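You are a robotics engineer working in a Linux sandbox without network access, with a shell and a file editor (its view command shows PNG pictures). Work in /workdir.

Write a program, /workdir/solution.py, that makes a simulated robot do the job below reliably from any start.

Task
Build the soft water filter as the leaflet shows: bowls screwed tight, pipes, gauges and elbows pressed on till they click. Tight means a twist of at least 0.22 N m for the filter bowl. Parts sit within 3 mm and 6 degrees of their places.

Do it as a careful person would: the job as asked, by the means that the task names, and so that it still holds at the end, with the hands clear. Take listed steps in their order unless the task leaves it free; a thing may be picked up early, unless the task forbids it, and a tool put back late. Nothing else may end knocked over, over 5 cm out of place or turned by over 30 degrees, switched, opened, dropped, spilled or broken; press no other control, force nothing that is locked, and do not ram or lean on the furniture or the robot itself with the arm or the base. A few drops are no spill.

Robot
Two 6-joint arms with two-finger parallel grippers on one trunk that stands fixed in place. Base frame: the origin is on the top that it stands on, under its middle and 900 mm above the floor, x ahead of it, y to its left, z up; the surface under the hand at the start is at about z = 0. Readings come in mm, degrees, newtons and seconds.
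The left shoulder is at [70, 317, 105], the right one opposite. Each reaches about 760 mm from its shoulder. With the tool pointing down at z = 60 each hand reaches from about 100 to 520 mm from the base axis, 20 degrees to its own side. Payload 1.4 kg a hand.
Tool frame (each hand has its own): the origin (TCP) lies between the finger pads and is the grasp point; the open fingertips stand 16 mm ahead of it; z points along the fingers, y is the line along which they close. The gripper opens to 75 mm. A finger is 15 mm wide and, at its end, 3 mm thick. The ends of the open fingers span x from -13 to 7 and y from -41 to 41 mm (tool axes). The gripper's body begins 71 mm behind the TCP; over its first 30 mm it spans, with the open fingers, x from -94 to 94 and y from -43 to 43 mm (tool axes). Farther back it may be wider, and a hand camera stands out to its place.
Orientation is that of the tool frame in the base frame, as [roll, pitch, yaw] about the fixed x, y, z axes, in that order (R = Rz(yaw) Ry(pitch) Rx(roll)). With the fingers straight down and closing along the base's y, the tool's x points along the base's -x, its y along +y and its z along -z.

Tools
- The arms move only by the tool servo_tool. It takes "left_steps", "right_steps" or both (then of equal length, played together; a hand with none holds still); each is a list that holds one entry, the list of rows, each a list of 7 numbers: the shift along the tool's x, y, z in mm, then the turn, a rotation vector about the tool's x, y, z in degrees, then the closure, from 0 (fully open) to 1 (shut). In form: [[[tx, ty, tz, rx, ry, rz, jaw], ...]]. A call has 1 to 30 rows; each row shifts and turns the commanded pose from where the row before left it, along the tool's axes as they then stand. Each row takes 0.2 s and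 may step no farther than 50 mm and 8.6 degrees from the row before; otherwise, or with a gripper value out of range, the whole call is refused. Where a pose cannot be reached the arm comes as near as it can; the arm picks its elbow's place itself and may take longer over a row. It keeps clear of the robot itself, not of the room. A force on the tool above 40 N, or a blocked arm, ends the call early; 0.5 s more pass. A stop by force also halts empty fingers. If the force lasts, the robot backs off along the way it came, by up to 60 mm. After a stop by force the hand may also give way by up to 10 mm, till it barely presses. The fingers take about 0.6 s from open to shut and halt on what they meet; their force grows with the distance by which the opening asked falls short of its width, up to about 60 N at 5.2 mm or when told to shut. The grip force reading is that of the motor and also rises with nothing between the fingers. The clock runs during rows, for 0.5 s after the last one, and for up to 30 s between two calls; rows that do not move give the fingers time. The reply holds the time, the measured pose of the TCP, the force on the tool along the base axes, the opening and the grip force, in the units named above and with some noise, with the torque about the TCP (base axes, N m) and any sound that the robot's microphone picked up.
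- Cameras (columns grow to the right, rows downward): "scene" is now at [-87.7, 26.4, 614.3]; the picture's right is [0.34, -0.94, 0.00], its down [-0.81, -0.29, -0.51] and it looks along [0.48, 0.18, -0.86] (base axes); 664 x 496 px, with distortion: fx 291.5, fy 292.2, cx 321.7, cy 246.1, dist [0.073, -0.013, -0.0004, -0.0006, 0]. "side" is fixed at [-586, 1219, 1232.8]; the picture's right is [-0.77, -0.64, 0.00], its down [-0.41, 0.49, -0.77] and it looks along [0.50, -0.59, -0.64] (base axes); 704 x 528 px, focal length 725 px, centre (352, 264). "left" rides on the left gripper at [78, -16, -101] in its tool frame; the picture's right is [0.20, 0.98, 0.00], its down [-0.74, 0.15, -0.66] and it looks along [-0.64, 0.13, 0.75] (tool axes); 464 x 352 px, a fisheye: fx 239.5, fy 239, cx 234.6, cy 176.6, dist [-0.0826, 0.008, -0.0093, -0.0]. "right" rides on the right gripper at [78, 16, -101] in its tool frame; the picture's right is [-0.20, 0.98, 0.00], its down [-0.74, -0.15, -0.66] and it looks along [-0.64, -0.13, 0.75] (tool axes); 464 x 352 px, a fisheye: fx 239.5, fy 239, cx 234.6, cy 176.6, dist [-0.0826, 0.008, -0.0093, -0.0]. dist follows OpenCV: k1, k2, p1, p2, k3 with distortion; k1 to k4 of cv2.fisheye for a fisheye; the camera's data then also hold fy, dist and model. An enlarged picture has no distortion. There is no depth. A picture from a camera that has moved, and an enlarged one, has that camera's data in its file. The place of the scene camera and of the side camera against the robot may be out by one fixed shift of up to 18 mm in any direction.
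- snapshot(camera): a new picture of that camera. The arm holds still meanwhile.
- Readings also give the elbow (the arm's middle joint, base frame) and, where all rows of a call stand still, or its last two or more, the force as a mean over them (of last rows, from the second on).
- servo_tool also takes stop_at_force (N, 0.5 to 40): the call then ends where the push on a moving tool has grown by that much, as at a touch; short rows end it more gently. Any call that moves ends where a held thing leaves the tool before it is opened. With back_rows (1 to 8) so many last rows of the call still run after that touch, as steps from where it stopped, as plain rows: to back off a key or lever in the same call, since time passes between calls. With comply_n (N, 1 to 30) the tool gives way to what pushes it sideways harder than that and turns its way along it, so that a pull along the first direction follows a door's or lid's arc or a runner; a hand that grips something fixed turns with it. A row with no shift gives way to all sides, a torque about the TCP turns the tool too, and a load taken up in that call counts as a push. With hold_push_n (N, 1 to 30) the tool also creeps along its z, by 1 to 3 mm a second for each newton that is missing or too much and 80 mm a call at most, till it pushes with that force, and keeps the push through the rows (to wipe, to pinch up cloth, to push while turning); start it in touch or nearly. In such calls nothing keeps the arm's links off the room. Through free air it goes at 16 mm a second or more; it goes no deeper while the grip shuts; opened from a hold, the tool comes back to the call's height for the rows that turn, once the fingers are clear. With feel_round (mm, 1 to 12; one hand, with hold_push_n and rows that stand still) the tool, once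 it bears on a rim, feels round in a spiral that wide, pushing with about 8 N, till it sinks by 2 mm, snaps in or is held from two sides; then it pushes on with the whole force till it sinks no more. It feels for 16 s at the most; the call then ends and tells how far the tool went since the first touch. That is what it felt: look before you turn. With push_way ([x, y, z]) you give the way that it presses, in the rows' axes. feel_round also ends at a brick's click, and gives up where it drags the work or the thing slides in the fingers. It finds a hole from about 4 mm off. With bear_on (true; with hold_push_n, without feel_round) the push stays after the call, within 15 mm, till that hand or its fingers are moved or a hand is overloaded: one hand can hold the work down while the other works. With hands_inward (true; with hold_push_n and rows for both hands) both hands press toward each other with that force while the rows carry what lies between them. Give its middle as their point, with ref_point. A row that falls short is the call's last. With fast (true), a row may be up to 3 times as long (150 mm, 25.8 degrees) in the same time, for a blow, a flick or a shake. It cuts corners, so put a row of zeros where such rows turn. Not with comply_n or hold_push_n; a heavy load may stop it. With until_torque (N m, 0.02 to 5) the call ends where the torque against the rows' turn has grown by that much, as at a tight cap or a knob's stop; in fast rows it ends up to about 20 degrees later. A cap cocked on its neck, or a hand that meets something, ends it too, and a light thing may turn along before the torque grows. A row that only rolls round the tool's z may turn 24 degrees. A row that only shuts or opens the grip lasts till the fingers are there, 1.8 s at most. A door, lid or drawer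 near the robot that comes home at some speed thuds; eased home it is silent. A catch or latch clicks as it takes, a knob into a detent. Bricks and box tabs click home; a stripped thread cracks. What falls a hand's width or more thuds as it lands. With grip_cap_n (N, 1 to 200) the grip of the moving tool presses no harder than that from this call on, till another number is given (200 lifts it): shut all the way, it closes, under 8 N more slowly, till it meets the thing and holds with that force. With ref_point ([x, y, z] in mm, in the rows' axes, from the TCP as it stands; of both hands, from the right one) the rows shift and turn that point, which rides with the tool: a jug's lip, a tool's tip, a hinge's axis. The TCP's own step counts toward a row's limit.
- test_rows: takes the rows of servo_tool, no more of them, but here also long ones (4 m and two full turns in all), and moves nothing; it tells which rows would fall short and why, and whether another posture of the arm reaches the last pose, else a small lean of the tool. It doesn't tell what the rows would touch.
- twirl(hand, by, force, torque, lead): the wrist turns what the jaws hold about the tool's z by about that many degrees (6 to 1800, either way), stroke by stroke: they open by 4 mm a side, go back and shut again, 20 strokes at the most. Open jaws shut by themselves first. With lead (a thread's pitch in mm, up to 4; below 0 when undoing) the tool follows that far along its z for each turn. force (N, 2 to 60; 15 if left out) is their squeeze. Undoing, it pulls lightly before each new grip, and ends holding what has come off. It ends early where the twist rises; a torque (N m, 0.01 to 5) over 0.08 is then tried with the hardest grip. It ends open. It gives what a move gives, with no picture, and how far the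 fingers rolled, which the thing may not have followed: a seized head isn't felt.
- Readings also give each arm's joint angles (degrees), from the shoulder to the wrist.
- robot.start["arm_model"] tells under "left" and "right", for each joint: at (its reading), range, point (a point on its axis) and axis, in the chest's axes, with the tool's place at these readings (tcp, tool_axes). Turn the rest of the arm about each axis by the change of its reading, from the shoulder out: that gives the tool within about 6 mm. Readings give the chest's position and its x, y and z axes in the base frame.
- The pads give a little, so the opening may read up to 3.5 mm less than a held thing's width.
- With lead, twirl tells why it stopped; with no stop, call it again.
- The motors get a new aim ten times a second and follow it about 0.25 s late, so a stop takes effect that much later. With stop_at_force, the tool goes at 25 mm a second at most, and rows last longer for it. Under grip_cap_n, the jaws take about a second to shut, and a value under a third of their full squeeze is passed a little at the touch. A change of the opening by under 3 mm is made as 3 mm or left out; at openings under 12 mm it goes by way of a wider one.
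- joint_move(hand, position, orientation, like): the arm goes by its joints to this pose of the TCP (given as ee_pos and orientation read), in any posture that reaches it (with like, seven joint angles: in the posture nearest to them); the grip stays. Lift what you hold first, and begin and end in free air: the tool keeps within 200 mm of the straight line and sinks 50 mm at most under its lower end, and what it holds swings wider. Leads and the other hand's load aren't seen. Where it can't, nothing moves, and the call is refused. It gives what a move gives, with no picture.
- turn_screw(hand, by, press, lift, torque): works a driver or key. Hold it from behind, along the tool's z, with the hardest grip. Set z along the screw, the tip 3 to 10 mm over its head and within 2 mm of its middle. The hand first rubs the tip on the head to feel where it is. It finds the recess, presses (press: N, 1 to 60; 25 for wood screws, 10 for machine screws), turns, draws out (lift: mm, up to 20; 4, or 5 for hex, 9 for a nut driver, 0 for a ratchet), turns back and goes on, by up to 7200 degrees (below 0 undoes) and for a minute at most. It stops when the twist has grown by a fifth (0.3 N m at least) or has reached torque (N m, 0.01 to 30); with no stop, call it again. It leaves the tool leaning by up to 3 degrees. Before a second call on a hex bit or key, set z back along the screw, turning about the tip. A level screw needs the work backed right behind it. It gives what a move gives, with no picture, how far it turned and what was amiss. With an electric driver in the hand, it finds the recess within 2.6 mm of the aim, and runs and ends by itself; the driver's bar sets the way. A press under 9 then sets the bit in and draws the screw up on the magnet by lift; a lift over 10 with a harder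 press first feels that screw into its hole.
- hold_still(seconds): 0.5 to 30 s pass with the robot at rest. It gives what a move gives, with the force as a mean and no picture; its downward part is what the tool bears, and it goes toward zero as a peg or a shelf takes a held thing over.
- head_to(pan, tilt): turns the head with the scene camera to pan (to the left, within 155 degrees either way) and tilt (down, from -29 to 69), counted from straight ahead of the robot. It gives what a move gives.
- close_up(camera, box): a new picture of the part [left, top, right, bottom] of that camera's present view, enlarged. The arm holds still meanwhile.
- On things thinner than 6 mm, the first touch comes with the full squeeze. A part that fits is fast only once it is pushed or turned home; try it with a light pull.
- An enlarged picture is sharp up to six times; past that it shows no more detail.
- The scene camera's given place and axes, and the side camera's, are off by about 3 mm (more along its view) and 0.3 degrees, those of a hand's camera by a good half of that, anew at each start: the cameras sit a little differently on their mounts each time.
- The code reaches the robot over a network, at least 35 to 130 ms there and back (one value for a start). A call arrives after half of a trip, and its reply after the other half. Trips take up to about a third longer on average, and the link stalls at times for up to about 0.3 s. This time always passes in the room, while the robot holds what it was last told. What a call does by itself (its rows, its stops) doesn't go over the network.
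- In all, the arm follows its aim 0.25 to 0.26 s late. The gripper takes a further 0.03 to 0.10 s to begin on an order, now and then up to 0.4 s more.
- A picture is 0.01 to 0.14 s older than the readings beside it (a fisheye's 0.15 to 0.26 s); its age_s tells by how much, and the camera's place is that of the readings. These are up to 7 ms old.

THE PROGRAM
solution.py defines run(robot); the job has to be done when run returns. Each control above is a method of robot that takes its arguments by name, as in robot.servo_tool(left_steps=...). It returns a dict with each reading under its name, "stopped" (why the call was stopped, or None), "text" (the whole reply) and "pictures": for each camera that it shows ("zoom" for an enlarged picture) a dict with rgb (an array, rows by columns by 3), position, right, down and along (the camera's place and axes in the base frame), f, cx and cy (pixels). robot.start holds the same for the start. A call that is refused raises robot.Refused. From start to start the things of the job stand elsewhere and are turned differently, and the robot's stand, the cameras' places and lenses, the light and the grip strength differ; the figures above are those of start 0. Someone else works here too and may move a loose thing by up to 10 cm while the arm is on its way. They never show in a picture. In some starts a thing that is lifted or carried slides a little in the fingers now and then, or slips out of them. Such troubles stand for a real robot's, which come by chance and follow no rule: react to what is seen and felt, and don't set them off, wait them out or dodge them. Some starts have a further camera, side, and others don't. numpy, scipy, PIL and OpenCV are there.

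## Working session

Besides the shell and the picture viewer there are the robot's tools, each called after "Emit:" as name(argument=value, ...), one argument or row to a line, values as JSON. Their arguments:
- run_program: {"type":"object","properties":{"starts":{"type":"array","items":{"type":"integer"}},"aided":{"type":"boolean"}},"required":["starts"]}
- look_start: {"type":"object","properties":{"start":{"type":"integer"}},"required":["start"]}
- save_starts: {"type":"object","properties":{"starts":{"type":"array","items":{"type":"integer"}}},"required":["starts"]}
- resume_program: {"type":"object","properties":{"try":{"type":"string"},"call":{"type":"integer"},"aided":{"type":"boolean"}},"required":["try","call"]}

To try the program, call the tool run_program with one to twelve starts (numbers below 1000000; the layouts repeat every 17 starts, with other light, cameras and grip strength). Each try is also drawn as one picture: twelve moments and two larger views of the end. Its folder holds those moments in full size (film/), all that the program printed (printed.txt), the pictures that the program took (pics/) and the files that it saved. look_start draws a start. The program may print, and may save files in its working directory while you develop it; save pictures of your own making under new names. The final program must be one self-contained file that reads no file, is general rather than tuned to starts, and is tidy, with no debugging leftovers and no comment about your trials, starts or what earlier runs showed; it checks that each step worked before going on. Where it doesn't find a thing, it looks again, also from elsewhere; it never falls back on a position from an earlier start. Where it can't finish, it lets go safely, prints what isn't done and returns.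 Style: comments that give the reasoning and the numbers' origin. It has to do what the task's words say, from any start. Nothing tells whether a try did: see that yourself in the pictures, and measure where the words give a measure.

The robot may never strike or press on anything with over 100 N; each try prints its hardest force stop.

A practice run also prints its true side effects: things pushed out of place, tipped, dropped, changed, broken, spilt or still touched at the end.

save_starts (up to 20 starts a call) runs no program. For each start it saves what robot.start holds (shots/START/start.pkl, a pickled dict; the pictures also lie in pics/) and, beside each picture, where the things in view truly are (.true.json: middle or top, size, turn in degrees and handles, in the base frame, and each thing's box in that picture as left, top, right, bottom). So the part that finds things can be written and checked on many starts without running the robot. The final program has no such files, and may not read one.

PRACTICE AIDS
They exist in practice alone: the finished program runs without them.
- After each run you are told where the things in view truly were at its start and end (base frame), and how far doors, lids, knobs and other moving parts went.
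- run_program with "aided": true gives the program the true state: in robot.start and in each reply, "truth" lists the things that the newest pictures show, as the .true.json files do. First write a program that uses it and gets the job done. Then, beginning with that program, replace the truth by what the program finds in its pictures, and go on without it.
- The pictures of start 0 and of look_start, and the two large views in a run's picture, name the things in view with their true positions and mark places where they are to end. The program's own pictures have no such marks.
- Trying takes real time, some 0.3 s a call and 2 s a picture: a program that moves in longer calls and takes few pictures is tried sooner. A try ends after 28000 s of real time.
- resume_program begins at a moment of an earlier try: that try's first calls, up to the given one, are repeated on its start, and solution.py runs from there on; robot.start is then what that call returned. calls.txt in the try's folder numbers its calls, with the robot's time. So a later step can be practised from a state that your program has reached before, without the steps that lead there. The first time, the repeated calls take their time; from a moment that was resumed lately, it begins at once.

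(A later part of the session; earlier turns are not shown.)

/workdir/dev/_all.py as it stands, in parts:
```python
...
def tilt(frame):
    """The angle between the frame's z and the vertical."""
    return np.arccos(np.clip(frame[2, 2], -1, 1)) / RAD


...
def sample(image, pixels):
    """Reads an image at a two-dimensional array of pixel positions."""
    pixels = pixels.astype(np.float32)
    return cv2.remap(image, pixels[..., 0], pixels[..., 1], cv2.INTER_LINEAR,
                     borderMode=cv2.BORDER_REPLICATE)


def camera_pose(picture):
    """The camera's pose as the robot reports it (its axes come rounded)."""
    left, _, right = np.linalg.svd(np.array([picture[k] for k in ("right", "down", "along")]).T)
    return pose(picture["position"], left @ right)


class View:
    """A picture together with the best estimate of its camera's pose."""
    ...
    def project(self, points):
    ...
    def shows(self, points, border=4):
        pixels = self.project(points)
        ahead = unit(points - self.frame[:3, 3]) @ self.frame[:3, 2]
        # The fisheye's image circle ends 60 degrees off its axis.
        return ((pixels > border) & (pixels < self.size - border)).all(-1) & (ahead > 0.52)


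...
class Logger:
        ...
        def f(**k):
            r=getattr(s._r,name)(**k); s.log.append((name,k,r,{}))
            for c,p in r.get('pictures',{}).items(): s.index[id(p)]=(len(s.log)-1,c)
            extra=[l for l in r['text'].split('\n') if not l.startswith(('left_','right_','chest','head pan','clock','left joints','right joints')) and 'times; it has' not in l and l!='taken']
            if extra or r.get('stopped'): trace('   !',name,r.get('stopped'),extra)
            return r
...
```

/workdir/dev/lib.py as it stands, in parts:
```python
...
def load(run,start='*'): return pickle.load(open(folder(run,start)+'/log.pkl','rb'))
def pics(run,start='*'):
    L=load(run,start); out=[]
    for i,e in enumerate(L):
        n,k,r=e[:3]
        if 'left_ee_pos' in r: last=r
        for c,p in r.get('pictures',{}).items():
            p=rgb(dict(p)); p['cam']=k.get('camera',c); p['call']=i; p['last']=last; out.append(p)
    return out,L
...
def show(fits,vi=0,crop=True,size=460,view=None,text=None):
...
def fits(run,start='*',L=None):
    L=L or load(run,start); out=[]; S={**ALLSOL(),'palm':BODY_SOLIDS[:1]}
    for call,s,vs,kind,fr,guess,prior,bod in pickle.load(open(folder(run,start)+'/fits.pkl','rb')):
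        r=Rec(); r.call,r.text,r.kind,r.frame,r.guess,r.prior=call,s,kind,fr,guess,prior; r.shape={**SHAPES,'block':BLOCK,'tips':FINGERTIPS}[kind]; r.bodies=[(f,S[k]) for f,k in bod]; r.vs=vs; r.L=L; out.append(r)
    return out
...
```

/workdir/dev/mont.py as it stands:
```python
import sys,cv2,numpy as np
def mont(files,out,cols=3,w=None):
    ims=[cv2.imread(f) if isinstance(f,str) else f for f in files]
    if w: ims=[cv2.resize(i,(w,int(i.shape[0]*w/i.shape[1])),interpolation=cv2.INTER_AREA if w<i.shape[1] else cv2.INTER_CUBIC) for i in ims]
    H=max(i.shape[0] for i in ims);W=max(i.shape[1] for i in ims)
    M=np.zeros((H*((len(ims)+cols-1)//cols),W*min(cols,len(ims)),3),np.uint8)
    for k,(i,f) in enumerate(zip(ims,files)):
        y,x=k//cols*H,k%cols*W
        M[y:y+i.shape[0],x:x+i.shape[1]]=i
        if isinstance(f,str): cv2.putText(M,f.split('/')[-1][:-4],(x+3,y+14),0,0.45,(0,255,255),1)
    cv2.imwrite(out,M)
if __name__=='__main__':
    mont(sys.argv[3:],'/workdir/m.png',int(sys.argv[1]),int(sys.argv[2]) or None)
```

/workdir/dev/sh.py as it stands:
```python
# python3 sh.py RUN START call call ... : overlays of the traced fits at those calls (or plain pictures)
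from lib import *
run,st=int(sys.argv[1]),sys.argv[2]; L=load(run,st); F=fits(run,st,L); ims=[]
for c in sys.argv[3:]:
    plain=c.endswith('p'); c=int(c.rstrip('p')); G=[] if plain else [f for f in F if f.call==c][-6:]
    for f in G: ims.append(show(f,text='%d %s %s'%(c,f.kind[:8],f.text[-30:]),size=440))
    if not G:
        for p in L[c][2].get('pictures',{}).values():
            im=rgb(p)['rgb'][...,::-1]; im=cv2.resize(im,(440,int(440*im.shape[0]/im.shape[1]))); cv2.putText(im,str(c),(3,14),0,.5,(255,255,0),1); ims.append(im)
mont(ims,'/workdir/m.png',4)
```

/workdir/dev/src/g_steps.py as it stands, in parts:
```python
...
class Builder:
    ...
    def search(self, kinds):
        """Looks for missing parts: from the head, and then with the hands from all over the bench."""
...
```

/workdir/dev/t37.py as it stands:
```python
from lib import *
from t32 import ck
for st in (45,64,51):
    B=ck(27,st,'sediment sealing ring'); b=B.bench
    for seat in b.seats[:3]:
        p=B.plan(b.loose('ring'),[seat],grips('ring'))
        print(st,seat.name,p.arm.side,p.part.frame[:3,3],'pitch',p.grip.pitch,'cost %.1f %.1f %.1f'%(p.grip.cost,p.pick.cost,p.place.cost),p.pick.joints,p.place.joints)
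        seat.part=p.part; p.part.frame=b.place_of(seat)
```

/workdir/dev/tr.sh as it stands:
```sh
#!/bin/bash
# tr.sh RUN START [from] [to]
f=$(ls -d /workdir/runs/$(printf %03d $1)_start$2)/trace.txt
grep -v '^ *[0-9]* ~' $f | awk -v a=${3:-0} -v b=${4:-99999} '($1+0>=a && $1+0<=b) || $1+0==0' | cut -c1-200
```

```bash
cd /workdir/dev; f(){ ./tr.sh 31 $1 $2 $3 | grep -E "SEAT|DROP|found|#|inspect|gripped|rack" | cut -c1-150; }; f 3 0 99999 | grep -v -E "inspect.*s(0\.[89]|1\.0)" | head -150
```

```text
   9    found resin cartridge [346.1 403.   44.8] 0 0.06 0.97
   9    found link pipe [ 437.1 -142.7   23.7] 0 0.10 0.87
   9    found outlet elbow [ 246.9 -223.2   24.5] 0 -178.4 0.87
   9    found bowl [440.  402.   54.1] 0 0.09 0.80
   9    found gauge [245.2 486.6  25.5] 0 0.18 0.79
   9    found sediment cartridge [345.  487.   45.3] 0 0.16 0.77
   9    found link pipe [245.3 409.1  23.4] 0 0.37 0.76
   9    found carbon cartridge [344.3 571.2  45.5] 0 0.15 0.75
   9    found bowl [439.8 487.   54. ] 0 0.12 0.74
   9    found ring [ 340.9 -235.7   11. ] 0 0.31 0.74
   9    found gauge [ 246.9 -153.1   25.7] 0 0.16 0.68
   9    found ring [ 437.  -232.7   17.4] 0 0.11 0.67
   9    found ring [ 343.3 -150.9    8.3] 0 0.23 0.60
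  10    rack [ 340.1 -234.9   10.3] [ 337.2 -233.1   14.5] 3 0.57 0.10
  11    rack [ 437.3 -233.    14.4] [ 437.2 -232.9   14.5] 0 0.62 0.12
  12    rack [ 344.4 -151.3    4.2] [ 337.4 -148.5   14.5] 0 0.64 0.13
  40    found inlet elbow [244.4 561.6  26.2] 0 0.17 0.86
  43    found bowl [441.3 574.7  56.4] 0 0.26 0.70
  43  SEAT sediment sealing ring left [ 337.4 -148.5   14.5] pitch 30 yaw -45.0 30.1 cost 0.52 1.6 2.6
  53    gripped 3.0 9.5
  56  DROPPED ring
  56  # sediment sealing ring: dropped
  63    found ring [ 338.4 -148.    16.4] 0 0.15 0.61
  64    rack [ 338.3 -148.    14.3] [ 338.2 -147.9   14.5] 177 0.55 0.13
  64  SEAT sediment sealing ring left [ 338.2 -147.9   14.5] pitch 30 yaw -45.0 30.1 cost 0.52 1.6 2.6
  75    gripped 3.7 17.1
  91  SEAT carbon sealing ring right [ 337.2 -233.1   14.5] pitch 38 yaw 15.0 60.1 cost 1.1 1.6 2.7
 100    gripped 3.7 17.3
 103  DROPPED ring
 103  # carbon sealing ring: dropped
 111    found ring [ 338.7 -200.6   10.3] 0 0.16 0.52
 112    rack [ 337.3 -200.     7.1] [ 332.2 -197.4   14.5] 87 0.18 0.04
 112  SEAT carbon sealing ring left [ 332.2 -197.4   14.5] pitch 38 yaw -75.0 -44.9 cost 1.1 1.6 2.8
 124    gripped 2.5 18.6
 145  SEAT resin sealing ring right [ 437.2 -232.9   14.5] pitch 38 yaw 15.0 -269.9 cost 1.1 1.6 2.9
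 153    gripped 3.9 21.6
 156  DROPPED ring
 156  # resin sealing ring: dropped
 164    found ring [ 432.6 -197.2    9.5] 0 0.05 0.50
 165    rack [ 432.2 -196.9    8.7] [ 427.4 -194.9   14.5] 78 0.20 0.06
 165  SEAT resin sealing ring right [ 427.4 -194.9   14.5] pitch 30 yaw 45.0 45.1 cost 0.52 1.7 3.1
 178    gripped 3.7 21.9
 216  SEAT resin cartridge left [346.1 403.    7.3] pitch 15 yaw 15.1 -29.9 cost 0.01 0.00 0.00
 226    gripped 35.9 57.9
 229  DROPPED resin cartridge
 229  # resin cartridge: dropped
 236    found resin cartridge [305.1 398.5  25.7] 90 -89.7 0.66
 236  SEAT free spot left [304.9 436.   25.7] pitch 36 yaw -269.7 -164.9 cost 0.92 7.6 0.54
 244    gripped 36.8 57.7
 255  SEAT resin cartridge left [264.5 -55.1   7.5] pitch 15 yaw -59.8 -29.9 cost 0.01 0.00 0.00
 264    gripped 37.0 57.4
 283  SEAT carbon cartridge left [344.3 571.2   8. ] pitch 8 yaw 0.15 -29.9 cost 0.03 1.7 0.00
 291    gripped 37.0 58.5
 294  DROPPED carbon cartridge
 294  # carbon cartridge: dropped
 307    found carbon cartridge [375.9 633.2  18.8] 90 -163.7 0.55
 307  SEAT free spot left [411.9 643.8  18.8] pitch 36 yaw 16.3 -164.9 cost 0.92 16.8 0.54
 320  # carbon cartridge: the left hand does not get to its place
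 322  SEAT free spot left [410.7 646.6  18.7] pitch 36 yaw 16.6 -164.9 cost 0.92 17.6 0.54
 333  # carbon cartridge: the left hand does not get to its place
 335  SEAT free spot left [408.8 647.1  18.2] pitch 36 yaw 16.9 -164.9 cost 0.92 17.5 0.54
 346  # carbon cartridge: the left hand does not get to its place
 348  SEAT free spot left [411.2 645.   18.3] pitch 36 yaw 15.5 -164.9 cost 0.92 17.3 0.54
 363    gripped 36.8 57.9
 376  SEAT carbon cartridge left [264.5 -56.5   7.5] pitch 15 yaw -60.0 -29.9 cost 0.01 0.00 0.00
 387    gripped 36.8 58.2
 403  SEAT sediment cartridge left [345.  487.    7.8] pitch 15 yaw 30.2 0.14 cost 0.01 0.00 0.00
 410    gripped 36.8 58.1
 413  DROPPED sediment cartridge
 413  # sediment cartridge: dropped
 420    found sediment cartridge [343.  485.7  45.1] 0 0.13 0.92
 420  SEAT sediment cartridge left [343.  485.7   7.6] pitch 15 yaw 30.1 0.14 cost 0.01 0.00 0.00
 427    gripped 36.6 58.1
 442  SEAT resin bowl left [440.  402.    8.1] pitch 38 yaw 0.09 -44.9 cost 1.1 0.03 0.14
 449    gripped 54.1 58.3
 452  DROPPED bowl
 452  # resin bowl: dropped
 459    found bowl [434.7 400.5  54.3] 0 0.14 0.81
 459  SEAT resin bowl left [434.7 400.5   8.3] pitch 30 yaw 0.14 -44.9 cost 0.52 0.32 0.14
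 466    gripped 54.1 58.4
 492    gripped 54.1 57.8
 514    gripped 53.4 57.3
 536    gripped 53.4 58.0
 557    gripped 54.1 58.1
 579    gripped 53.6 58.3
 600    gripped 52.9 57.8
 621    gripped 53.8 58.4
 638  SEAT carbon bowl left [439.8 487.    8. ] pitch 30 yaw 0.12 -29.9 cost 0.52 0.60 0.12
 645    gripped 54.1 57.8
 648  DROPPED bowl
 648  # carbon bowl: dropped
 655    found bowl [434.1 483.3  54.5] 0 0.19 0.75
 655  SEAT carbon bowl left [434.1 483.3   8.5] pitch 30 yaw 0.19 -29.9 cost 0.52 0.32 0.12
 662    gripped 54.1 58.1
 692    gripped 54.1 57.9
 713    gripped 53.6 57.8
 735    gripped 52.9 57.2
 755    gripped 53.8 57.4
 775    gripped 53.8 58.0
 795    gripped 52.7 57.7
 815    gripped 53.8 58.4
 831  SEAT sediment bowl left [441.3 574.7  10.4] pitch 45 yaw 45.3 -14.9 cost 1.7 1.5 0.17
 839    gripped 52.7 58.2
 842  DROPPED bowl
 842  # sediment bowl: dropped
 849    found bowl [433.3 567.5  54.4] 0 0.06 0.70
 849  SEAT sediment bowl left [433.3 567.5   8.4] pitch 45 yaw 45.1 -14.9 cost 1.7 0.95 0.17
 856    gripped 52.7 58.2
 889    gripped 52.7 57.3
 910    gripped 53.8 58.7
 930    gripped 54.1 57.7
 952    gripped 52.9 58.0
 974    gripped 53.6 57.9
 994    gripped 54.1 58.3
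1016    gripped 53.4 57.9
1033  SEAT first link pipe left [245.3 409.1   7.4] pitch 22 yaw 0.37 0.14 cost 0.16 0.11 2.2
1042    gripped 49.0 57.8
1045  DROPPED link pipe
1045  # first link pipe: dropped
1052    found link pipe [257.6 374.2  23.6] 180 -187.1 0.84
1052  # first link pipe: the link pipe has fallen over and cannot be stood up
1052  # first link pipe: the link pipe has fallen over and cannot be stood up
1052  # first link pipe: the link pipe has fallen over and cannot be stood up
1052  # first link pipe: the link pipe has fallen over and cannot be stood up
1052  # first link pipe: the link pipe has fallen over and cannot be stood up
1052  # second link pipe: the link pipe has fallen over and cannot be stood up
1052  # second link pipe: the link pipe has fallen over and cannot be stood up
1052  # second link pipe: the link pipe has fallen over and cannot be stood up
1052  # second link pipe: the link pipe has fallen over and cannot be stood up
1052  # second link pipe: the link pipe has fallen over and cannot be stood up
1052  # second link pipe: the link pipe has fallen over and cannot be stood up
1052  SEAT inlet gauge left [245.2 486.6   7.5] pitch 30 yaw 15.2 15.1 cost 0.52 0.08 0.61
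1060    gripped 31.7 58.1
1063  DROPPED gauge
1063  # inlet gauge: dropped
1070    found gauge [231.3 458.   21.9] 69 -83.0 0.81
1070  SEAT free spot left [229.2 474.7  15.4] pitch 36 yaw -263.0 -14.9 cost 0.92 6.9 0.15
1073    inspect gauge [ 1.3  1.3 -2.5 -4.3 -0.7 -3.1] [230.5 475.9  12.9] s0.54 c0.91 v1.00 q0.51 n63
1077    gripped 32.0 58.2
1087  SEAT inlet gauge left [304.2 486.    7.5] pitch 30 yaw 29.9 30.1 cost 0.52 0.00 0.49
1094    gripped 32.2 58.0
1130  SEAT outlet gauge right [ 246.9 -153.1    7.7] pitch 22 yaw 15.2 15.1 cost 0.16 0.04 0.39
1140    gripped 32.0 58.4
1143  DROPPED gauge
1143  # outlet gauge: dropped
1151    found gauge [254.  -99.2  25.7] 0 0.13 0.62
1151  SEAT outlet gauge right [254.  -99.2   7.7] pitch 30 yaw 30.1 30.1 cost 0.52 0.02 0.06
1159    gripped 32.4 57.9
1180  SEAT free spot left [244.4 561.6   9.2] pitch 45 yaw -269.8 45.1 cost 1.7 0.54 0.00
1189    gripped 16.8 57.7
```

```bash
cd /workdir/dev; f(){ ./tr.sh 31 $1 $2 $3 | grep -E "SEAT|DROP|found|#|inspect|gripped|rack" | cut -c1-150; }; f 3 1190 99999 | head -42; python3 - <<'EOF'
from lib import *
def crops(run,st,items,r=55):
    P,L=pics(run,st); ims=[]
    for call,pt in items:
        p=[p for p in P if p['call']==call][0]; v=View(p,camera_pose(p)); u=v.project(np.array(pt,float))
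        s=p['f']/np.linalg.norm(np.array(p['position'])-pt); q=r*s
        M=np.array([[170/q,0,-(u[0]-q)*170/q],[0,170/q,-(u[1]-q)*170/q]])
        im=cv2.warpAffine(p['rgb'][...,::-1],M,(340,340),flags=cv2.INTER_CUBIC); cv2.putText(im,'%d %d'%(st,call),(3,14),0,.5,(255,255,0),1); ims.append(im)
    return ims
open('crops.py','w').write('''from lib import *
def crops(run,st,items,r=55):
    P,L=pics(run,st); ims=[]
    for call,pt in items:
        best=None
        for p in P:
            if p['call']<=call and (p['call']==call or p['cam']=='scene') and View(p,camera_pose(p)).shows(np.array([pt],float),30).all(): best=p
        p=best; v=View(p,camera_pose(p)); u=v.project(np.array(pt,float))
        s=p['f']/np.linalg.norm(np.array(p['position'])-pt); q=r*s
        M=np.array([[170/q,0,-(u[0]-q)*170/q],[0,170/q,-(u[1]-q)*170/q]])
        im=cv2.warpAffine(p['rgb'][...,::-1],M,(340,340),flags=cv2.INTER_CUBIC); cv2.putText(im,'%d %d'%(st,p['call']),(3,14),0,.5,(255,255,0),1); ims.append(im)
    return ims
''')
EOF
```

```text
1197  SEAT inlet elbow left [301.4 518.    7.5] pitch 15 yaw 45.2 -269.9 cost 0.01 0.15 1.9
1200    inspect inlet elbow [-1.  -0.5  1.   0.3 -0.2 -0.6] [300.5 517.5   8.5] s0.99 c0.96 v1.00 q0.97 n124
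1202    inspect inlet elbow [ 0.4 -0.2  0.3  0.3 -0.1  0. ] [300.6 517.    8.2] s0.98 c0.90 v1.00 q0.91 n121
1204    gripped 16.8 57.1
1207  DROPPED inlet elbow
1207  # inlet elbow: dropped
1214    found inlet elbow [296.7 468.2  24.2] 180 -30.6 0.91
1214  SEAT free spot left [296.7 468.2  41.2] pitch 42 yaw -30.6 -29.9 cost 1.4 4.7 1.5
1218    inspect inlet elbow [-1.9  0.8  0.1 -0.4 -0.5 -6. ] [294.9 469.   41.3] s0.62 c0.62 v1.00 q0.46 n79
1220    inspect inlet elbow [ 0.7  0.4  0.5 -0.2 -0.3  1.8] [295.7 469.2  41.8] s0.63 c0.52 v1.00 q0.42 n81
1223    gripped 32.2 58.1
1231  SEAT free spot left [285.4 539.1  16.4] pitch 36 yaw -29.9 -44.9 cost 0.92 24.6 0.31
1235    inspect inlet elbow [ 5.1  1.6  1.3  4.8 -2.4  1.7] [290.5 540.7  17.7] s0.71 c0.69 v1.00 q0.56 n89
1238    inspect inlet elbow [ 0.9 -0.9  0.5 -3.8  2.4 -0.2] [290.9 539.4  17.5] s0.71 c0.68 v1.00 q0.56 n92
1240    gripped 16.6 58.1
1240  # inlet elbow: the fingers have missed
1242  SEAT free spot left [290.6 539.6  17.3] pitch 36 yaw -28.4 -44.9 cost 0.92 22.8 0.31
1246    inspect inlet elbow [ 1.7  6.6 -0.3 -0.3  0.9  0.4] [292.3 546.3  17. ] s0.68 c0.70 v1.00 q0.54 n87
1248    inspect inlet elbow [ 0.8  0.2 -0.1 -2.8  2.   0. ] [293.2 546.3  17.1] s0.70 c0.68 v1.00 q0.55 n90
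1251    gripped 16.8 58.5
1251  # inlet elbow: the fingers have missed
1253  SEAT free spot left [293.  546.3  17.2] pitch 36 yaw -27.9 -44.9 cost 0.92 24.2 0.31
1257    inspect inlet elbow [ 2.6  6.1 -0.1 -0.6  0.9  0.7] [295.6 552.4  17.1] s0.69 c0.70 v1.00 q0.54 n88
1259    inspect inlet elbow [ 0.2  0.1 -0.3 -3.2  2.1  0.1] [295.8 552.4  17. ] s0.74 c0.66 v1.00 q0.56 n95
1261    gripped 16.6 57.9
1261  # inlet elbow: the fingers have missed
1263  SEAT free spot left [295.8 552.4  17.1] pitch 36 yaw -27.1 -44.9 cost 0.92 25.4 0.31
1267    inspect inlet elbow [ 4.1  7.2  0.2 -0.7  1.   0.8] [299.9 559.6  17.4] s0.66 c0.70 v1.00 q0.52 n85
1269    inspect inlet elbow [ 0.7 -0.4  0.1 -3.8  2.4 -0.1] [300.3 558.7  17.4] s0.71 c0.66 v1.00 q0.54 n91
1271    gripped 16.8 57.9
1271  # inlet elbow: the fingers have missed
1273  SEAT free spot left [300.2 558.8  17.4] pitch 36 yaw -26.4 -44.9 cost 0.92 26.1 0.31
1277    inspect inlet elbow [ 3.9  5.9 -0.  -1.2  1.3  0.6] [304.  564.8  17.4] s0.70 c0.70 v1.00 q0.55 n89
1279    inspect inlet elbow [ 0.4 -0.1  0.  -3.2  2.  -0.1] [304.3 564.3  17.4] s0.72 c0.66 v1.00 q0.55 n93
1281    gripped 16.6 58.5
1281  # inlet elbow: the fingers have missed
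1284  SEAT outlet elbow right [ 246.9 -223.2    7.5] pitch 15 yaw -268.4 -269.9 cost 0.01 0.44 1.4
1289    inspect outlet elbow [ 1.4 -0.5  0.2 -0.1 -0.1 -1.3] [ 248.3 -223.7    7.7] s0.99 c0.93 v1.00 q0.94 n122
1291    inspect outlet elbow [ 0.1 -0.2  0.1 -0.1  0.1 -0.2] [ 248.1 -223.8    7.6] s0.98 c0.87 v1.00 q0.90 n121
1296    gripped 16.8 57.9
1299  DROPPED outlet elbow
1299  # outlet elbow: dropped
```

```bash
cd /workdir/dev; f(){ ./tr.sh 31 $1 $2 $3 | grep -E "SEAT|DROP|found|#|inspect|rack" | cut -c1-140; }; f 8 45 99999 | grep -v -E "inspect.*s(0\.[89]|1\.0)" | head -100
```

```text
  58  DROPPED ring
  58  # sediment sealing ring: dropped
  65    found ring [ 419.6 -228.5   19.9] 0 -0.10 0.77
  66    rack [ 417.9 -227.6   19.5] [ 414.4 -225.9   23.8] 177 0.46 0.13
  66  SEAT sediment sealing ring left [ 314.3 -225.8   23.8] pitch 38 yaw -60.0 30.1 cost 1.1 2.6 2.6
  98  SEAT free spot right [ 414.4 -226.    23.8] pitch 38 yaw 60.0 60.1 cost 5.1 8.7 3.1
 118  SEAT carbon sealing ring left [249.7 -45.   16.8] pitch 15 yaw -72.0 -44.9 cost 4.0 3.8 2.8
 135  DROPPED ring
 135  # carbon sealing ring: dropped
 142    found ring [244.2 -35.9  18.6] 0 0.04 0.59
 143    rack [244.5 -35.7  16.2] [244.1 -35.6  16.8] 144 0.06 0.04
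 143  SEAT carbon sealing ring right [ 414.4 -225.9   23.8] pitch 38 yaw 15.0 60.1 cost 1.1 1.6 3.5
 146    inspect ring [ 1.7  0.1  1.5 -0.  -0.4  0. ] [ 416.1 -225.8   25.3] s0.23 c0.06 v0.96 q0.08 n28
 146  # carbon sealing ring: the ring is not where it was
 152    found ring [ 313.8 -128.3   26.5] 0 0.08 0.53
 153    rack [ 314.3 -128.6   23.4] [ 314.1 -128.5   23.8] 153 0.39 0.11
 153  SEAT carbon sealing ring left [ 314.1 -128.5   23.8] pitch 22 yaw -60.0 -14.9 cost 0.16 1.6 3.4
 157    inspect ring [-2.7  1.9  1.2 -0.8  0.2 -0. ] [ 311.4 -126.6   25. ] s0.38 c0.63 v0.91 q0.28 n44
 157  # carbon sealing ring: the ring is not where it was
 219    found ring [ 316.8 -129.6   21.2] 0 0.04 0.76
 219  SEAT free spot right [ 316.8 -129.6   18.7] pitch 15 yaw 30.0 45.1 cost 4.0 2.7 3.1
 223    inspect ring [ 4.2  2.8  0.3 -0.4 -0.3  0. ] [ 321.  -126.8   19. ] s0.42 c0.73 v0.88 q0.34 n47
 223  # carbon sealing ring: the ring is not where it was
 229    found ring [ 313.6 -128.3   26.6] 0 0.12 0.51
 230    rack [ 314.  -128.4   24.1] [ 314.2 -128.4   23.8] 150 0.33 0.12
 230  SEAT carbon sealing ring left [ 314.2 -128.4   23.8] pitch 22 yaw -60.0 -14.9 cost 0.16 1.6 3.4
 234    inspect ring [-2.4  1.6  1.  -0.8  0.1 -0. ] [ 311.8 -126.8   24.8] s0.38 c0.62 v0.91 q0.28 n45
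 234  # carbon sealing ring: the ring is not where it was
 252    found ring [ 315.3 -128.3   18.6] 0 -0.25 0.51
 252  SEAT free spot right [244.1 -35.6  16.8] pitch 15 yaw 60.0 60.1 cost 4.0 3.8 3.1
 270  SEAT carbon sealing ring left [249.9 -45.1  16.8] pitch 15 yaw -72.1 -44.9 cost 4.0 3.8 2.8
 299  # resin sealing ring: no hand can take the ring to its seat
 301  # resin sealing ring: no hand can take the ring to its seat
 303  # resin sealing ring: no hand can take the ring to its seat
 305  # resin sealing ring: no hand can take the ring to its seat
 307  # resin sealing ring: no hand can take the ring to its seat
 309  # resin sealing ring: no hand can take the ring to its seat
 312  SEAT resin cartridge left [324.5 410.5  16.1] pitch 15 yaw 15.1 -44.9 cost 0.01 0.00 0.00
 323  DROPPED resin cartridge
 323  # resin cartridge: dropped
 330    found resin cartridge [349.7 368.7  54.7] 0 0.02 0.62
 330  SEAT resin cartridge left [349.7 368.7  17.2] pitch 15 yaw 15.0 -44.9 cost 0.01 0.00 0.00
 334    inspect resin cartridge [ 2.  -5.1  0.   0.1  0.1 -0. ] [351.7 363.6  17.2] s0.41 c0.92 v0.78 q0.39 n31
 334  # resin cartridge: the resin cartridge is not where it was
 340    found resin cartridge [349.7 368.7  54.7] 0 0.04 0.62
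 340  SEAT resin cartridge left [349.7 368.7  17.2] pitch 15 yaw 15.0 -44.9 cost 0.01 0.00 0.00
 344    inspect resin cartridge [ 2.5 -4.7  0.1  0.1  0.  -0. ] [352.2 364.   17.3] s0.43 c0.92 v0.78 q0.40 n32
 346    inspect resin cartridge [ 0.3  3.3  0.9 -0.1  0.2  0. ] [352.5 367.2  18.2] s0.37 c0.92 v0.78 q0.35 n28
 346  # resin cartridge: the resin cartridge is not where it was
 352    found resin cartridge [349.7 368.7  54.8] 0 0.05 0.63
 352  SEAT resin cartridge left [349.7 368.7  17.3] pitch 15 yaw 15.1 -44.9 cost 0.01 0.00 0.00
 356    inspect resin cartridge [ 2.4 -4.6  0.1  0.2 -0.  -0. ] [352.1 364.1  17.4] s0.39 c0.92 v0.78 q0.36 n29
 356  # resin cartridge: the resin cartridge is not where it was
 362    found resin cartridge [349.6 368.7  54.7] 0 0.05 0.62
 362  SEAT resin cartridge left [349.6 368.7  17.2] pitch 15 yaw 15.0 -44.9 cost 0.01 0.00 0.00
 366    inspect resin cartridge [ 3.2 -4.2 -0.5  0.   0.  -0. ] [352.8 364.5  16.8] s0.35 c0.87 v0.78 q0.31 n26
 366  # resin cartridge: the resin cartridge is not where it was
 372    found resin cartridge [349.6 368.7  54.7] 0 0.05 0.62
 372  SEAT resin cartridge left [349.6 368.7  17.2] pitch 15 yaw 15.1 -44.9 cost 0.01 0.00 0.00
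 376    inspect resin cartridge [ 3.2 -4.3 -0.4  0.1 -0.  -0. ] [352.9 364.4  16.9] s0.40 c0.92 v0.78 q0.38 n30
 376  # resin cartridge: the resin cartridge is not where it was
 382    found resin cartridge [349.7 368.7  54.8] 0 0.06 0.63
 382  SEAT carbon cartridge left [322.8 578.6  17.2] pitch 8 yaw 0.07 -29.9 cost 0.03 1.8 0.00
 392  DROPPED carbon cartridge
 392  # carbon cartridge: dropped
 399    found carbon cartridge [327.9 568.   54.6] 0 0.06 0.61
 399  SEAT carbon cartridge left [327.9 568.   17.1] pitch 8 yaw 0.06 -29.9 cost 0.03 0.82 0.00
 423  SEAT sediment cartridge left [323.8 494.8  16.4] pitch 15 yaw 30.1 -14.9 cost 0.01 0.00 0.00
 433  DROPPED sediment cartridge
 433  # sediment cartridge: dropped
 440    found sediment cartridge [330.4 468.6  53.7] 0 0.10 0.94
 440  SEAT sediment cartridge left [330.4 468.6  16.2] pitch 15 yaw 30.1 -14.9 cost 0.01 0.00 0.00
 470  SEAT resin bowl left [418.3 409.3  17. ] pitch 38 yaw 0.09 -44.9 cost 1.1 0.04 0.00
 481  DROPPED bowl
 481  # resin bowl: dropped
 488    found bowl [415.  407.7  63.8] 0 0.07 0.83
 488  SEAT resin bowl left [415.  407.7  17.8] pitch 30 yaw 0.07 -44.9 cost 0.52 0.45 0.00
 666  SEAT carbon bowl left [417.8 494.   17.4] pitch 30 yaw 0.04 -29.9 cost 0.52 0.62 0.12
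 677  DROPPED bowl
 677  # carbon bowl: dropped
 684    found bowl [415.1 492.3  63.5] 0 0.06 0.72
 684  SEAT carbon bowl left [415.1 492.3  17.5] pitch 30 yaw 0.06 -29.9 cost 0.52 0.47 0.12
 689    inspect bowl [-0.3  0.  -0.3 -0.1  0.3  0. ] [416.4 492.7  17.3] s0.78 c0.76 v1.00 q0.65 n115
 870  SEAT sediment bowl left [418.8 581.1  20.2] pitch 45 yaw 45.4 0.07 cost 1.7 1.5 0.21
 881  DROPPED bowl
 881  # sediment bowl: dropped
 888    found bowl [422.1 584.8  45. ] 90 -132.4 0.55
 888  SEAT free spot left [453.2 618.8  45. ] pitch 42 yaw 47.6 -59.9 cost 1.4 1.1 0.48
 891    inspect bowl [-9.6  6.9  3.3  1.1 -2.8 14.7] [443.6 625.7  48.2] s0.29 c0.29 v1.00 q0.15 n42
 891  # sediment bowl: the bowl is not where it was
 897    found bowl [383.6 576.4  46. ] 90 52.6 0.54
 897  SEAT free spot left [355.7 539.8  46. ] pitch 24 yaw 52.6 -239.9 cost 0.23 6.7 1.1
 900    inspect bowl [ 0.6  8.5  1.5 -1.  -0.  -7.4] [356.3 548.4  47.5] s0.35 c0.58 v1.00 q0.25 n42
 900  # sediment bowl: the bowl is not where it was
 915    found bowl [373.1 562.2  62.6] 0 0.00 0.76
 915  SEAT sediment bowl left [373.1 562.2  16.6] pitch 30 yaw -270.0 0.07 cost 0.52 0.37 0.21
 918    inspect bowl [0.6 0.9 1.4 0.  0.  0. ] [373.6 563.1  18. ] s0.78 c0.78 v1.00 q0.66 n115
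 920    inspect bowl [-0.7  1.  -0.1  0.1  0.2  0. ] [372.7 563.8  17.1] s0.78 c0.75 v1.00 q0.64 n114
 939  # sediment bowl: the block is not where it was
 957  # sediment bowl: the block is not where it was
```

```bash
cd /workdir/dev; python3 sh.py 31 8 157p 223p 334p 891p 900p 939 ; cp ../m.png /tmp/a.png; python3 - <<'EOF'
from crops import *
ims=crops(31,3,[(1052,(258,374,24)),(1218,(296,468,24)),(1238,(290,540,17)),(1359,(258,-207,26))])+crops(31,8,[(152,(314,-130,20)),(330,(350,365,50)),(888,(385,570,50)),(957,(307,188,40))],80)
mont(ims,'/workdir/m.png',4)
a=cv2.imread('/tmp/a.png'); b=cv2.imread('/workdir/m.png'); a=cv2.resize(a,(b.shape[1],int(a.shape[0]*b.shape[1]/a.shape[1])))
cv2.imwrite('/workdir/m.png',np.vstack([a,b]))
EOF
./tr.sh 31 3 1299 1330 | cut -c1-150; ./tr.sh 31 8 920 1000 | cut -c1-150 | head -40
```

```text
1299  DROPPED outlet elbow
1299  # outlet elbow: dropped
1307    found outlet elbow [ 254.2 -193.    24.1] 180 -124.0 0.89
1307  SEAT free spot left [ 254.2 -193.    41.1] pitch 42 yaw -124.0 -59.9 cost 1.4 2.7 1.6
1311    other? [-3.1 -5.5 -3.5 -2.3  1.8 10.5] s0.54 c0.37 v1.00 q0.30 n69 0.64
1311    inspect outlet elbow [-0.9 -2.2  0.9 -0.3  0.2  6.9] [ 253.3 -195.2   42. ] s0.64 c0.39 v1.00 q0.37 n81
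1311  # outlet elbow: the outlet elbow is not where it was
1318    found outlet elbow [ 254.2 -193.    24.1] 180 -124.0 0.88
1318  SEAT free spot left [ 254.2 -193.    41.1] pitch 42 yaw -124.0 -59.9 cost 1.4 2.7 1.6
1322    other? [-2.8 -5.3 -2.6 -1.   0.8 10.5] s0.53 c0.37 v1.00 q0.30 n68 0.64
1322    inspect outlet elbow [-0.7 -2.2  0.8 -0.5  0.3  4.5] [ 253.5 -195.2   42. ] s0.64 c0.39 v1.00 q0.36 n81
1322  # outlet elbow: the outlet elbow is not where it was
1329    found outlet elbow [ 254.2 -193.    24.1] 180 -124.2 0.88
1329  SEAT free spot left [ 254.2 -193.    41.1] pitch 42 yaw -124.2 -59.9 cost 1.4 2.7 1.6
 920    other? [-0.7  1.  -0.1  0.1  0.2 -0. ] s0.77 c0.75 v1.00 q0.63 n113 0.78
 920    inspect bowl [-0.7  1.  -0.1  0.1  0.2  0. ] [372.7 563.8  17.1] s0.78 c0.75 v1.00 q0.64 n114
 922    gripped 53.0 52.6
 923    slid? bowl [ 1.1  1.3  0.1  1.3 -0.3  0.6] s0.74 c0.71 v0.80 q0.59 n87 0.83
 923    held bowl [ 1.   0.9  0.2  0.2 -0.4  0.1] [39.1 -0.3 75.7] s0.83 c0.74 v0.78 q0.68 n95
 927    slid? bowl [ 0.6  1.  -0.1  1.1 -0.9 -1. ] s0.75 c0.81 v0.80 q0.65 n89 0.83
 927    held bowl [ 0.1  0.2 -0.1  0.2  0.  -0. ] [39.  -0.2 75.9] s0.83 c0.83 v0.78 q0.73 n95
 928    block left [-0.4  0.1 -0.3 -0.   0.   0.1] s0.94 c0.89 v0.06 q0.11 n29
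 928    offset [-4.6  0.6 17.1]
 934    slid? bowl [ 0.4  0.   0.   0.2 -0.8 -0.1] s0.72 c0.81 v0.80 q0.62 n84 0.78
 934    held bowl [ 0.1  0.   0.   0.  -0.  -0. ] [38.9 -0.1 75.9] s0.78 c0.81 v0.78 q0.68 n90
 935    block left [ 0.   0.   0.  -0.1 -0.   0. ] s0.88 c0.88 v0.07 q0.11 n30
 935    offset [-0.6  0.2 -0.2]
 936    entered 70.0 62.6 [-0.1, -0.5, 1.0]
 937    lowered 10.7 [ 0.  -0.  10.4] [0.9, -0.5, 0.1]
 938    slid? bowl [ 1.3 -0.1 -0.  -0.1 -0.9  0.1] s0.79 c0.65 v0.78 q0.60 n90 0.80
 938    held bowl [ 1.2 -0.1 -0.  -0.1 -0.8  0. ] [37.9 -0.2 76.5] s0.80 c0.65 v0.78 q0.60 n91
 939    block left [ 0.5  0.   0.3  0.   0.  -0.1] s0.67 c0.60 v0.20 q0.19 n64
 939    block left [ 0.5  0.   0.3  0.   0.1 -0. ] s0.67 c0.60 v0.20 q0.19 n64
 939    block left [ 0.6 -0.2  0.3  0.1  0.1 -0. ] s0.67 c0.60 v0.20 q0.19 n64
 939    block left [ 0.8 -0.3  0.3  0.1  0.2  0. ] s0.69 c0.60 v0.20 q0.20 n66
 939  # sediment bowl: the block is not where it was
 946    slid? bowl [ 0.1  0.8 -0.   0.9 -0.8 -0.8] s0.82 c0.81 v0.80 q0.71 n97 0.87
 946    held bowl [-0.2 -0.  -0.   0.   0.1  0. ] [38.1 -0.2 76.4] s0.87 c0.83 v0.78 q0.76 n100
 947    block left [-0.2  0.5 -0.1 -0.  -0.   0.1] s1.00 c0.90 v0.05 q0.10 n27
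 947    offset [-1.4  0.  18.2]
 952    slid? bowl [ 0.3  0.8  0.   0.9 -0.8 -0.8] s0.74 c0.81 v0.80 q0.64 n87 0.84
 952    held bowl [ 0.  -0.1  0.  -0.   0.   0. ] [38.1 -0.3 76.4] s0.84 c0.82 v0.78 q0.74 n96
 953    block left [-0.   0.4 -0.1  0.  -0.   0.1] s0.97 c0.86 v0.06 q0.11 n29
 953    offset [-0.6 -0.3  0.1]
 954    entered 70.0 62.4 [1.0, 0.6, 0.0]
 955    lowered 10.7 [-0.1  0.2 10.4] [1.0, 1.4, 0.2]
 956    slid? bowl [-0.1  0.1  0.1  0.1 -0.1 -0.1] s0.78 c0.63 v0.78 q0.58 n90 0.79
 956    held bowl [-0.2  0.1  0.1  0.1 -0.1 -0. ] [38.2 -0.2 76.3] s0.79 c0.62 v0.78 q0.58 n91
 957    block left [ 0.2 -0.   0.5  0.   0.  -0.1] s0.70 c0.59 v0.20 q0.20 n69
 957    block left [ 0.3 -0.   0.5  0.   0.1 -0. ] s0.71 c0.60 v0.20 q0.21 n70
 957    block left [ 0.4 -0.1  0.5  0.1  0.1 -0. ] s0.70 c0.60 v0.20 q0.20 n69
 957    block left [ 0.5 -0.3  0.6  0.1  0.2  0. ] s0.73 c0.60 v0.20 q0.21 n72
 957  # sediment bowl: the block is not where it was
 964    slid? bowl [ 0.7  0.2 -0.1  0.3 -0.6 -0.2] s0.79 c0.83 v0.80 q0.70 n93 0.82
```

View /workdir/m.png

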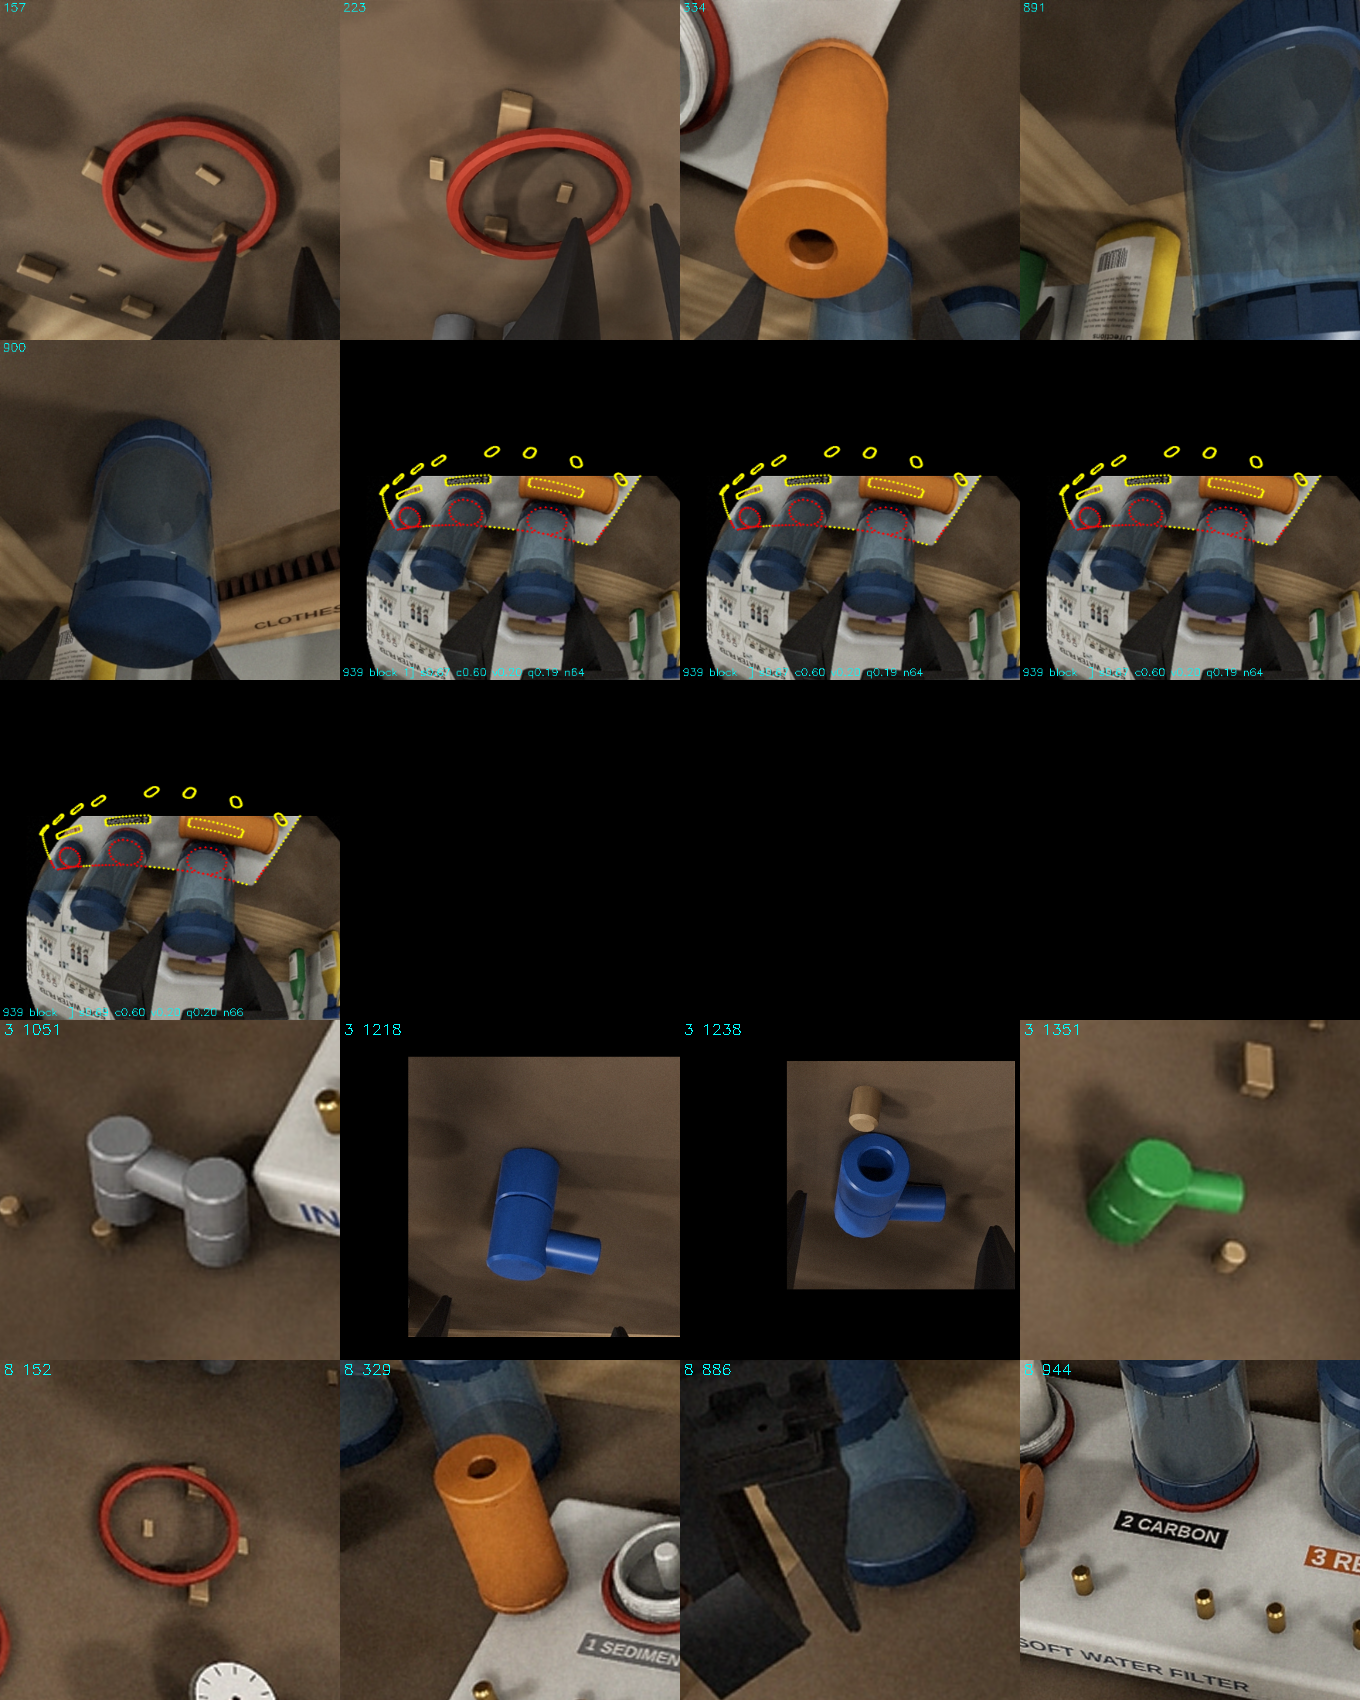

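```bash
cd /workdir/dev; grep -E "^ *(1307|1052) ~" ../runs/031_start3/trace.txt | awk '{print}' | grep -E "s0\.[6-9]|s1\.0| (pipe|elbow) 0 0" | cut -c1-120 | head -30; python3 - <<'EOF'
from lib import *
L=load(31,3); F=fits(31,3,L); ims=[]
for c in (1307,1052):
    G=[f for f in F if f.call==c]
    q=lambda f: float(re.search(r' q([\d.]+)',f.text)[1])
    ims+=[show(f,size=330,text=f.text[6:30]+f.text[-28:-10]) for f in sorted(G,key=lambda f:-q(f))[:2]]
    ims+=[show(f,size=330,text=f.text[6:30]+f.text[-28:-10]) for f in sorted([g for g in G if tilt(g.frame)<20],key=lambda f:-q(f))[:2]]
mont(ims,'/workdir/m.png',4)
EOF
```

```text
1052 ~  try link pipe 0 0 [258.3 374.8   7.3] s0.54 c0.92 v1.00 q0.51 n95
1052 ~  try link pipe 0 0 [140.1 387.5   7.3] s0.22 c0.84 v0.82 q0.20 n32
1052 ~  try link pipe 0 0 [409.  769.2   7.5] s0.00 c0.00 v0.00 q0.00 n0
1052 ~  try link pipe 180 0 [259.6 371.6  39.3] s0.88 c0.92 v0.96 q0.83 n150
1052 ~  try link pipe 180 30 [259.6 371.5  39.3] s0.87 c0.92 v0.96 q0.82 n149
1052 ~  try link pipe 180 180 [259.6 371.6  39.3] s0.88 c0.92 v0.96 q0.83 n150
1052 ~  try link pipe 180 210 [259.6 371.5  39.3] s0.87 c0.92 v0.96 q0.82 n149
1052 ~  try link pipe 0 0 [258.1 374.8   7.3] s0.45 c0.90 v1.00 q0.42 n79
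1052 ~  try link pipe 0 0 [124.9 361.8   7.5] s0.34 c0.74 v0.71 q0.28 n43
1052 ~  try link pipe 0 0 [500.6   2.1   8. ] s0.35 c0.79 v0.78 q0.30 n49
1052 ~  try link pipe 180 0 [259.6 371.6  39.3] s0.88 c0.91 v0.96 q0.82 n151
1052 ~  try link pipe 180 30 [259.6 371.6  39.2] s0.90 c0.91 v0.96 q0.84 n154
1052 ~  try link pipe 180 150 [259.9 372.4  39.3] s0.78 c0.93 v0.99 q0.75 n138
1052 ~  try link pipe 180 180 [259.6 371.6  39.3] s0.88 c0.91 v0.96 q0.82 n151
1052 ~  try link pipe 180 210 [259.6 371.6  39.2] s0.90 c0.91 v0.96 q0.84 n154
1052 ~  try link pipe 180 330 [259.9 372.4  39.3] s0.78 c0.93 v0.99 q0.75 n138
1052 ~  try link pipe 0 0 [ 262.6 -312.7    7.5] s0.45 c0.85 v1.00 q0.40 n82
1052 ~  try link pipe 0 0 [ 266.2 -357.3    7.2] s0.33 c0.86 v1.00 q0.30 n59
1052 ~  try link pipe 0 0 [ 499.1 -254.9    8. ] s0.35 c0.68 v1.00 q0.27 n63
1307 ~  try outlet elbow 0 0 [589.7 642.    8.3] s0.25 c0.72 v1.00 q0.20 n32
1307 ~  try outlet elbow 0 0 [ 254.5 -192.9    7.4] s0.83 c0.99 v1.00 q0.82 n111
1307 ~  try outlet elbow 90 60 [ 272.9 -205.4    9.8] s0.65 c0.65 v1.00 q0.49 n82
1307 ~  try outlet elbow 180 0 [ 254.  -193.    41.3] s0.74 c0.98 v1.00 q0.73 n92
1307 ~  try outlet elbow 180 30 [ 254.3 -193.7   41.1] s0.90 c0.99 v1.00 q0.89 n95
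1307 ~  try outlet elbow 180 60 [ 254.4 -193.7   41.1] s0.89 c0.99 v1.00 q0.89 n93
1307 ~  try outlet elbow 180 90 [ 254.  -193.2   41.2] s0.63 c0.71 v1.00 q0.50 n81
1307 ~  try outlet elbow 180 120 [ 254.3 -193.4   40.9] s0.62 c0.65 v1.00 q0.47 n79
1307 ~  try outlet elbow 180 30 [ 514.5 -131.4   41.6] s0.60 c0.25 v1.00 q0.28 n78
1307 ~  try outlet elbow 180 330 [ 518.8 -120.2   41.9] s0.61 c0.11 v1.00 q0.23 n70
```

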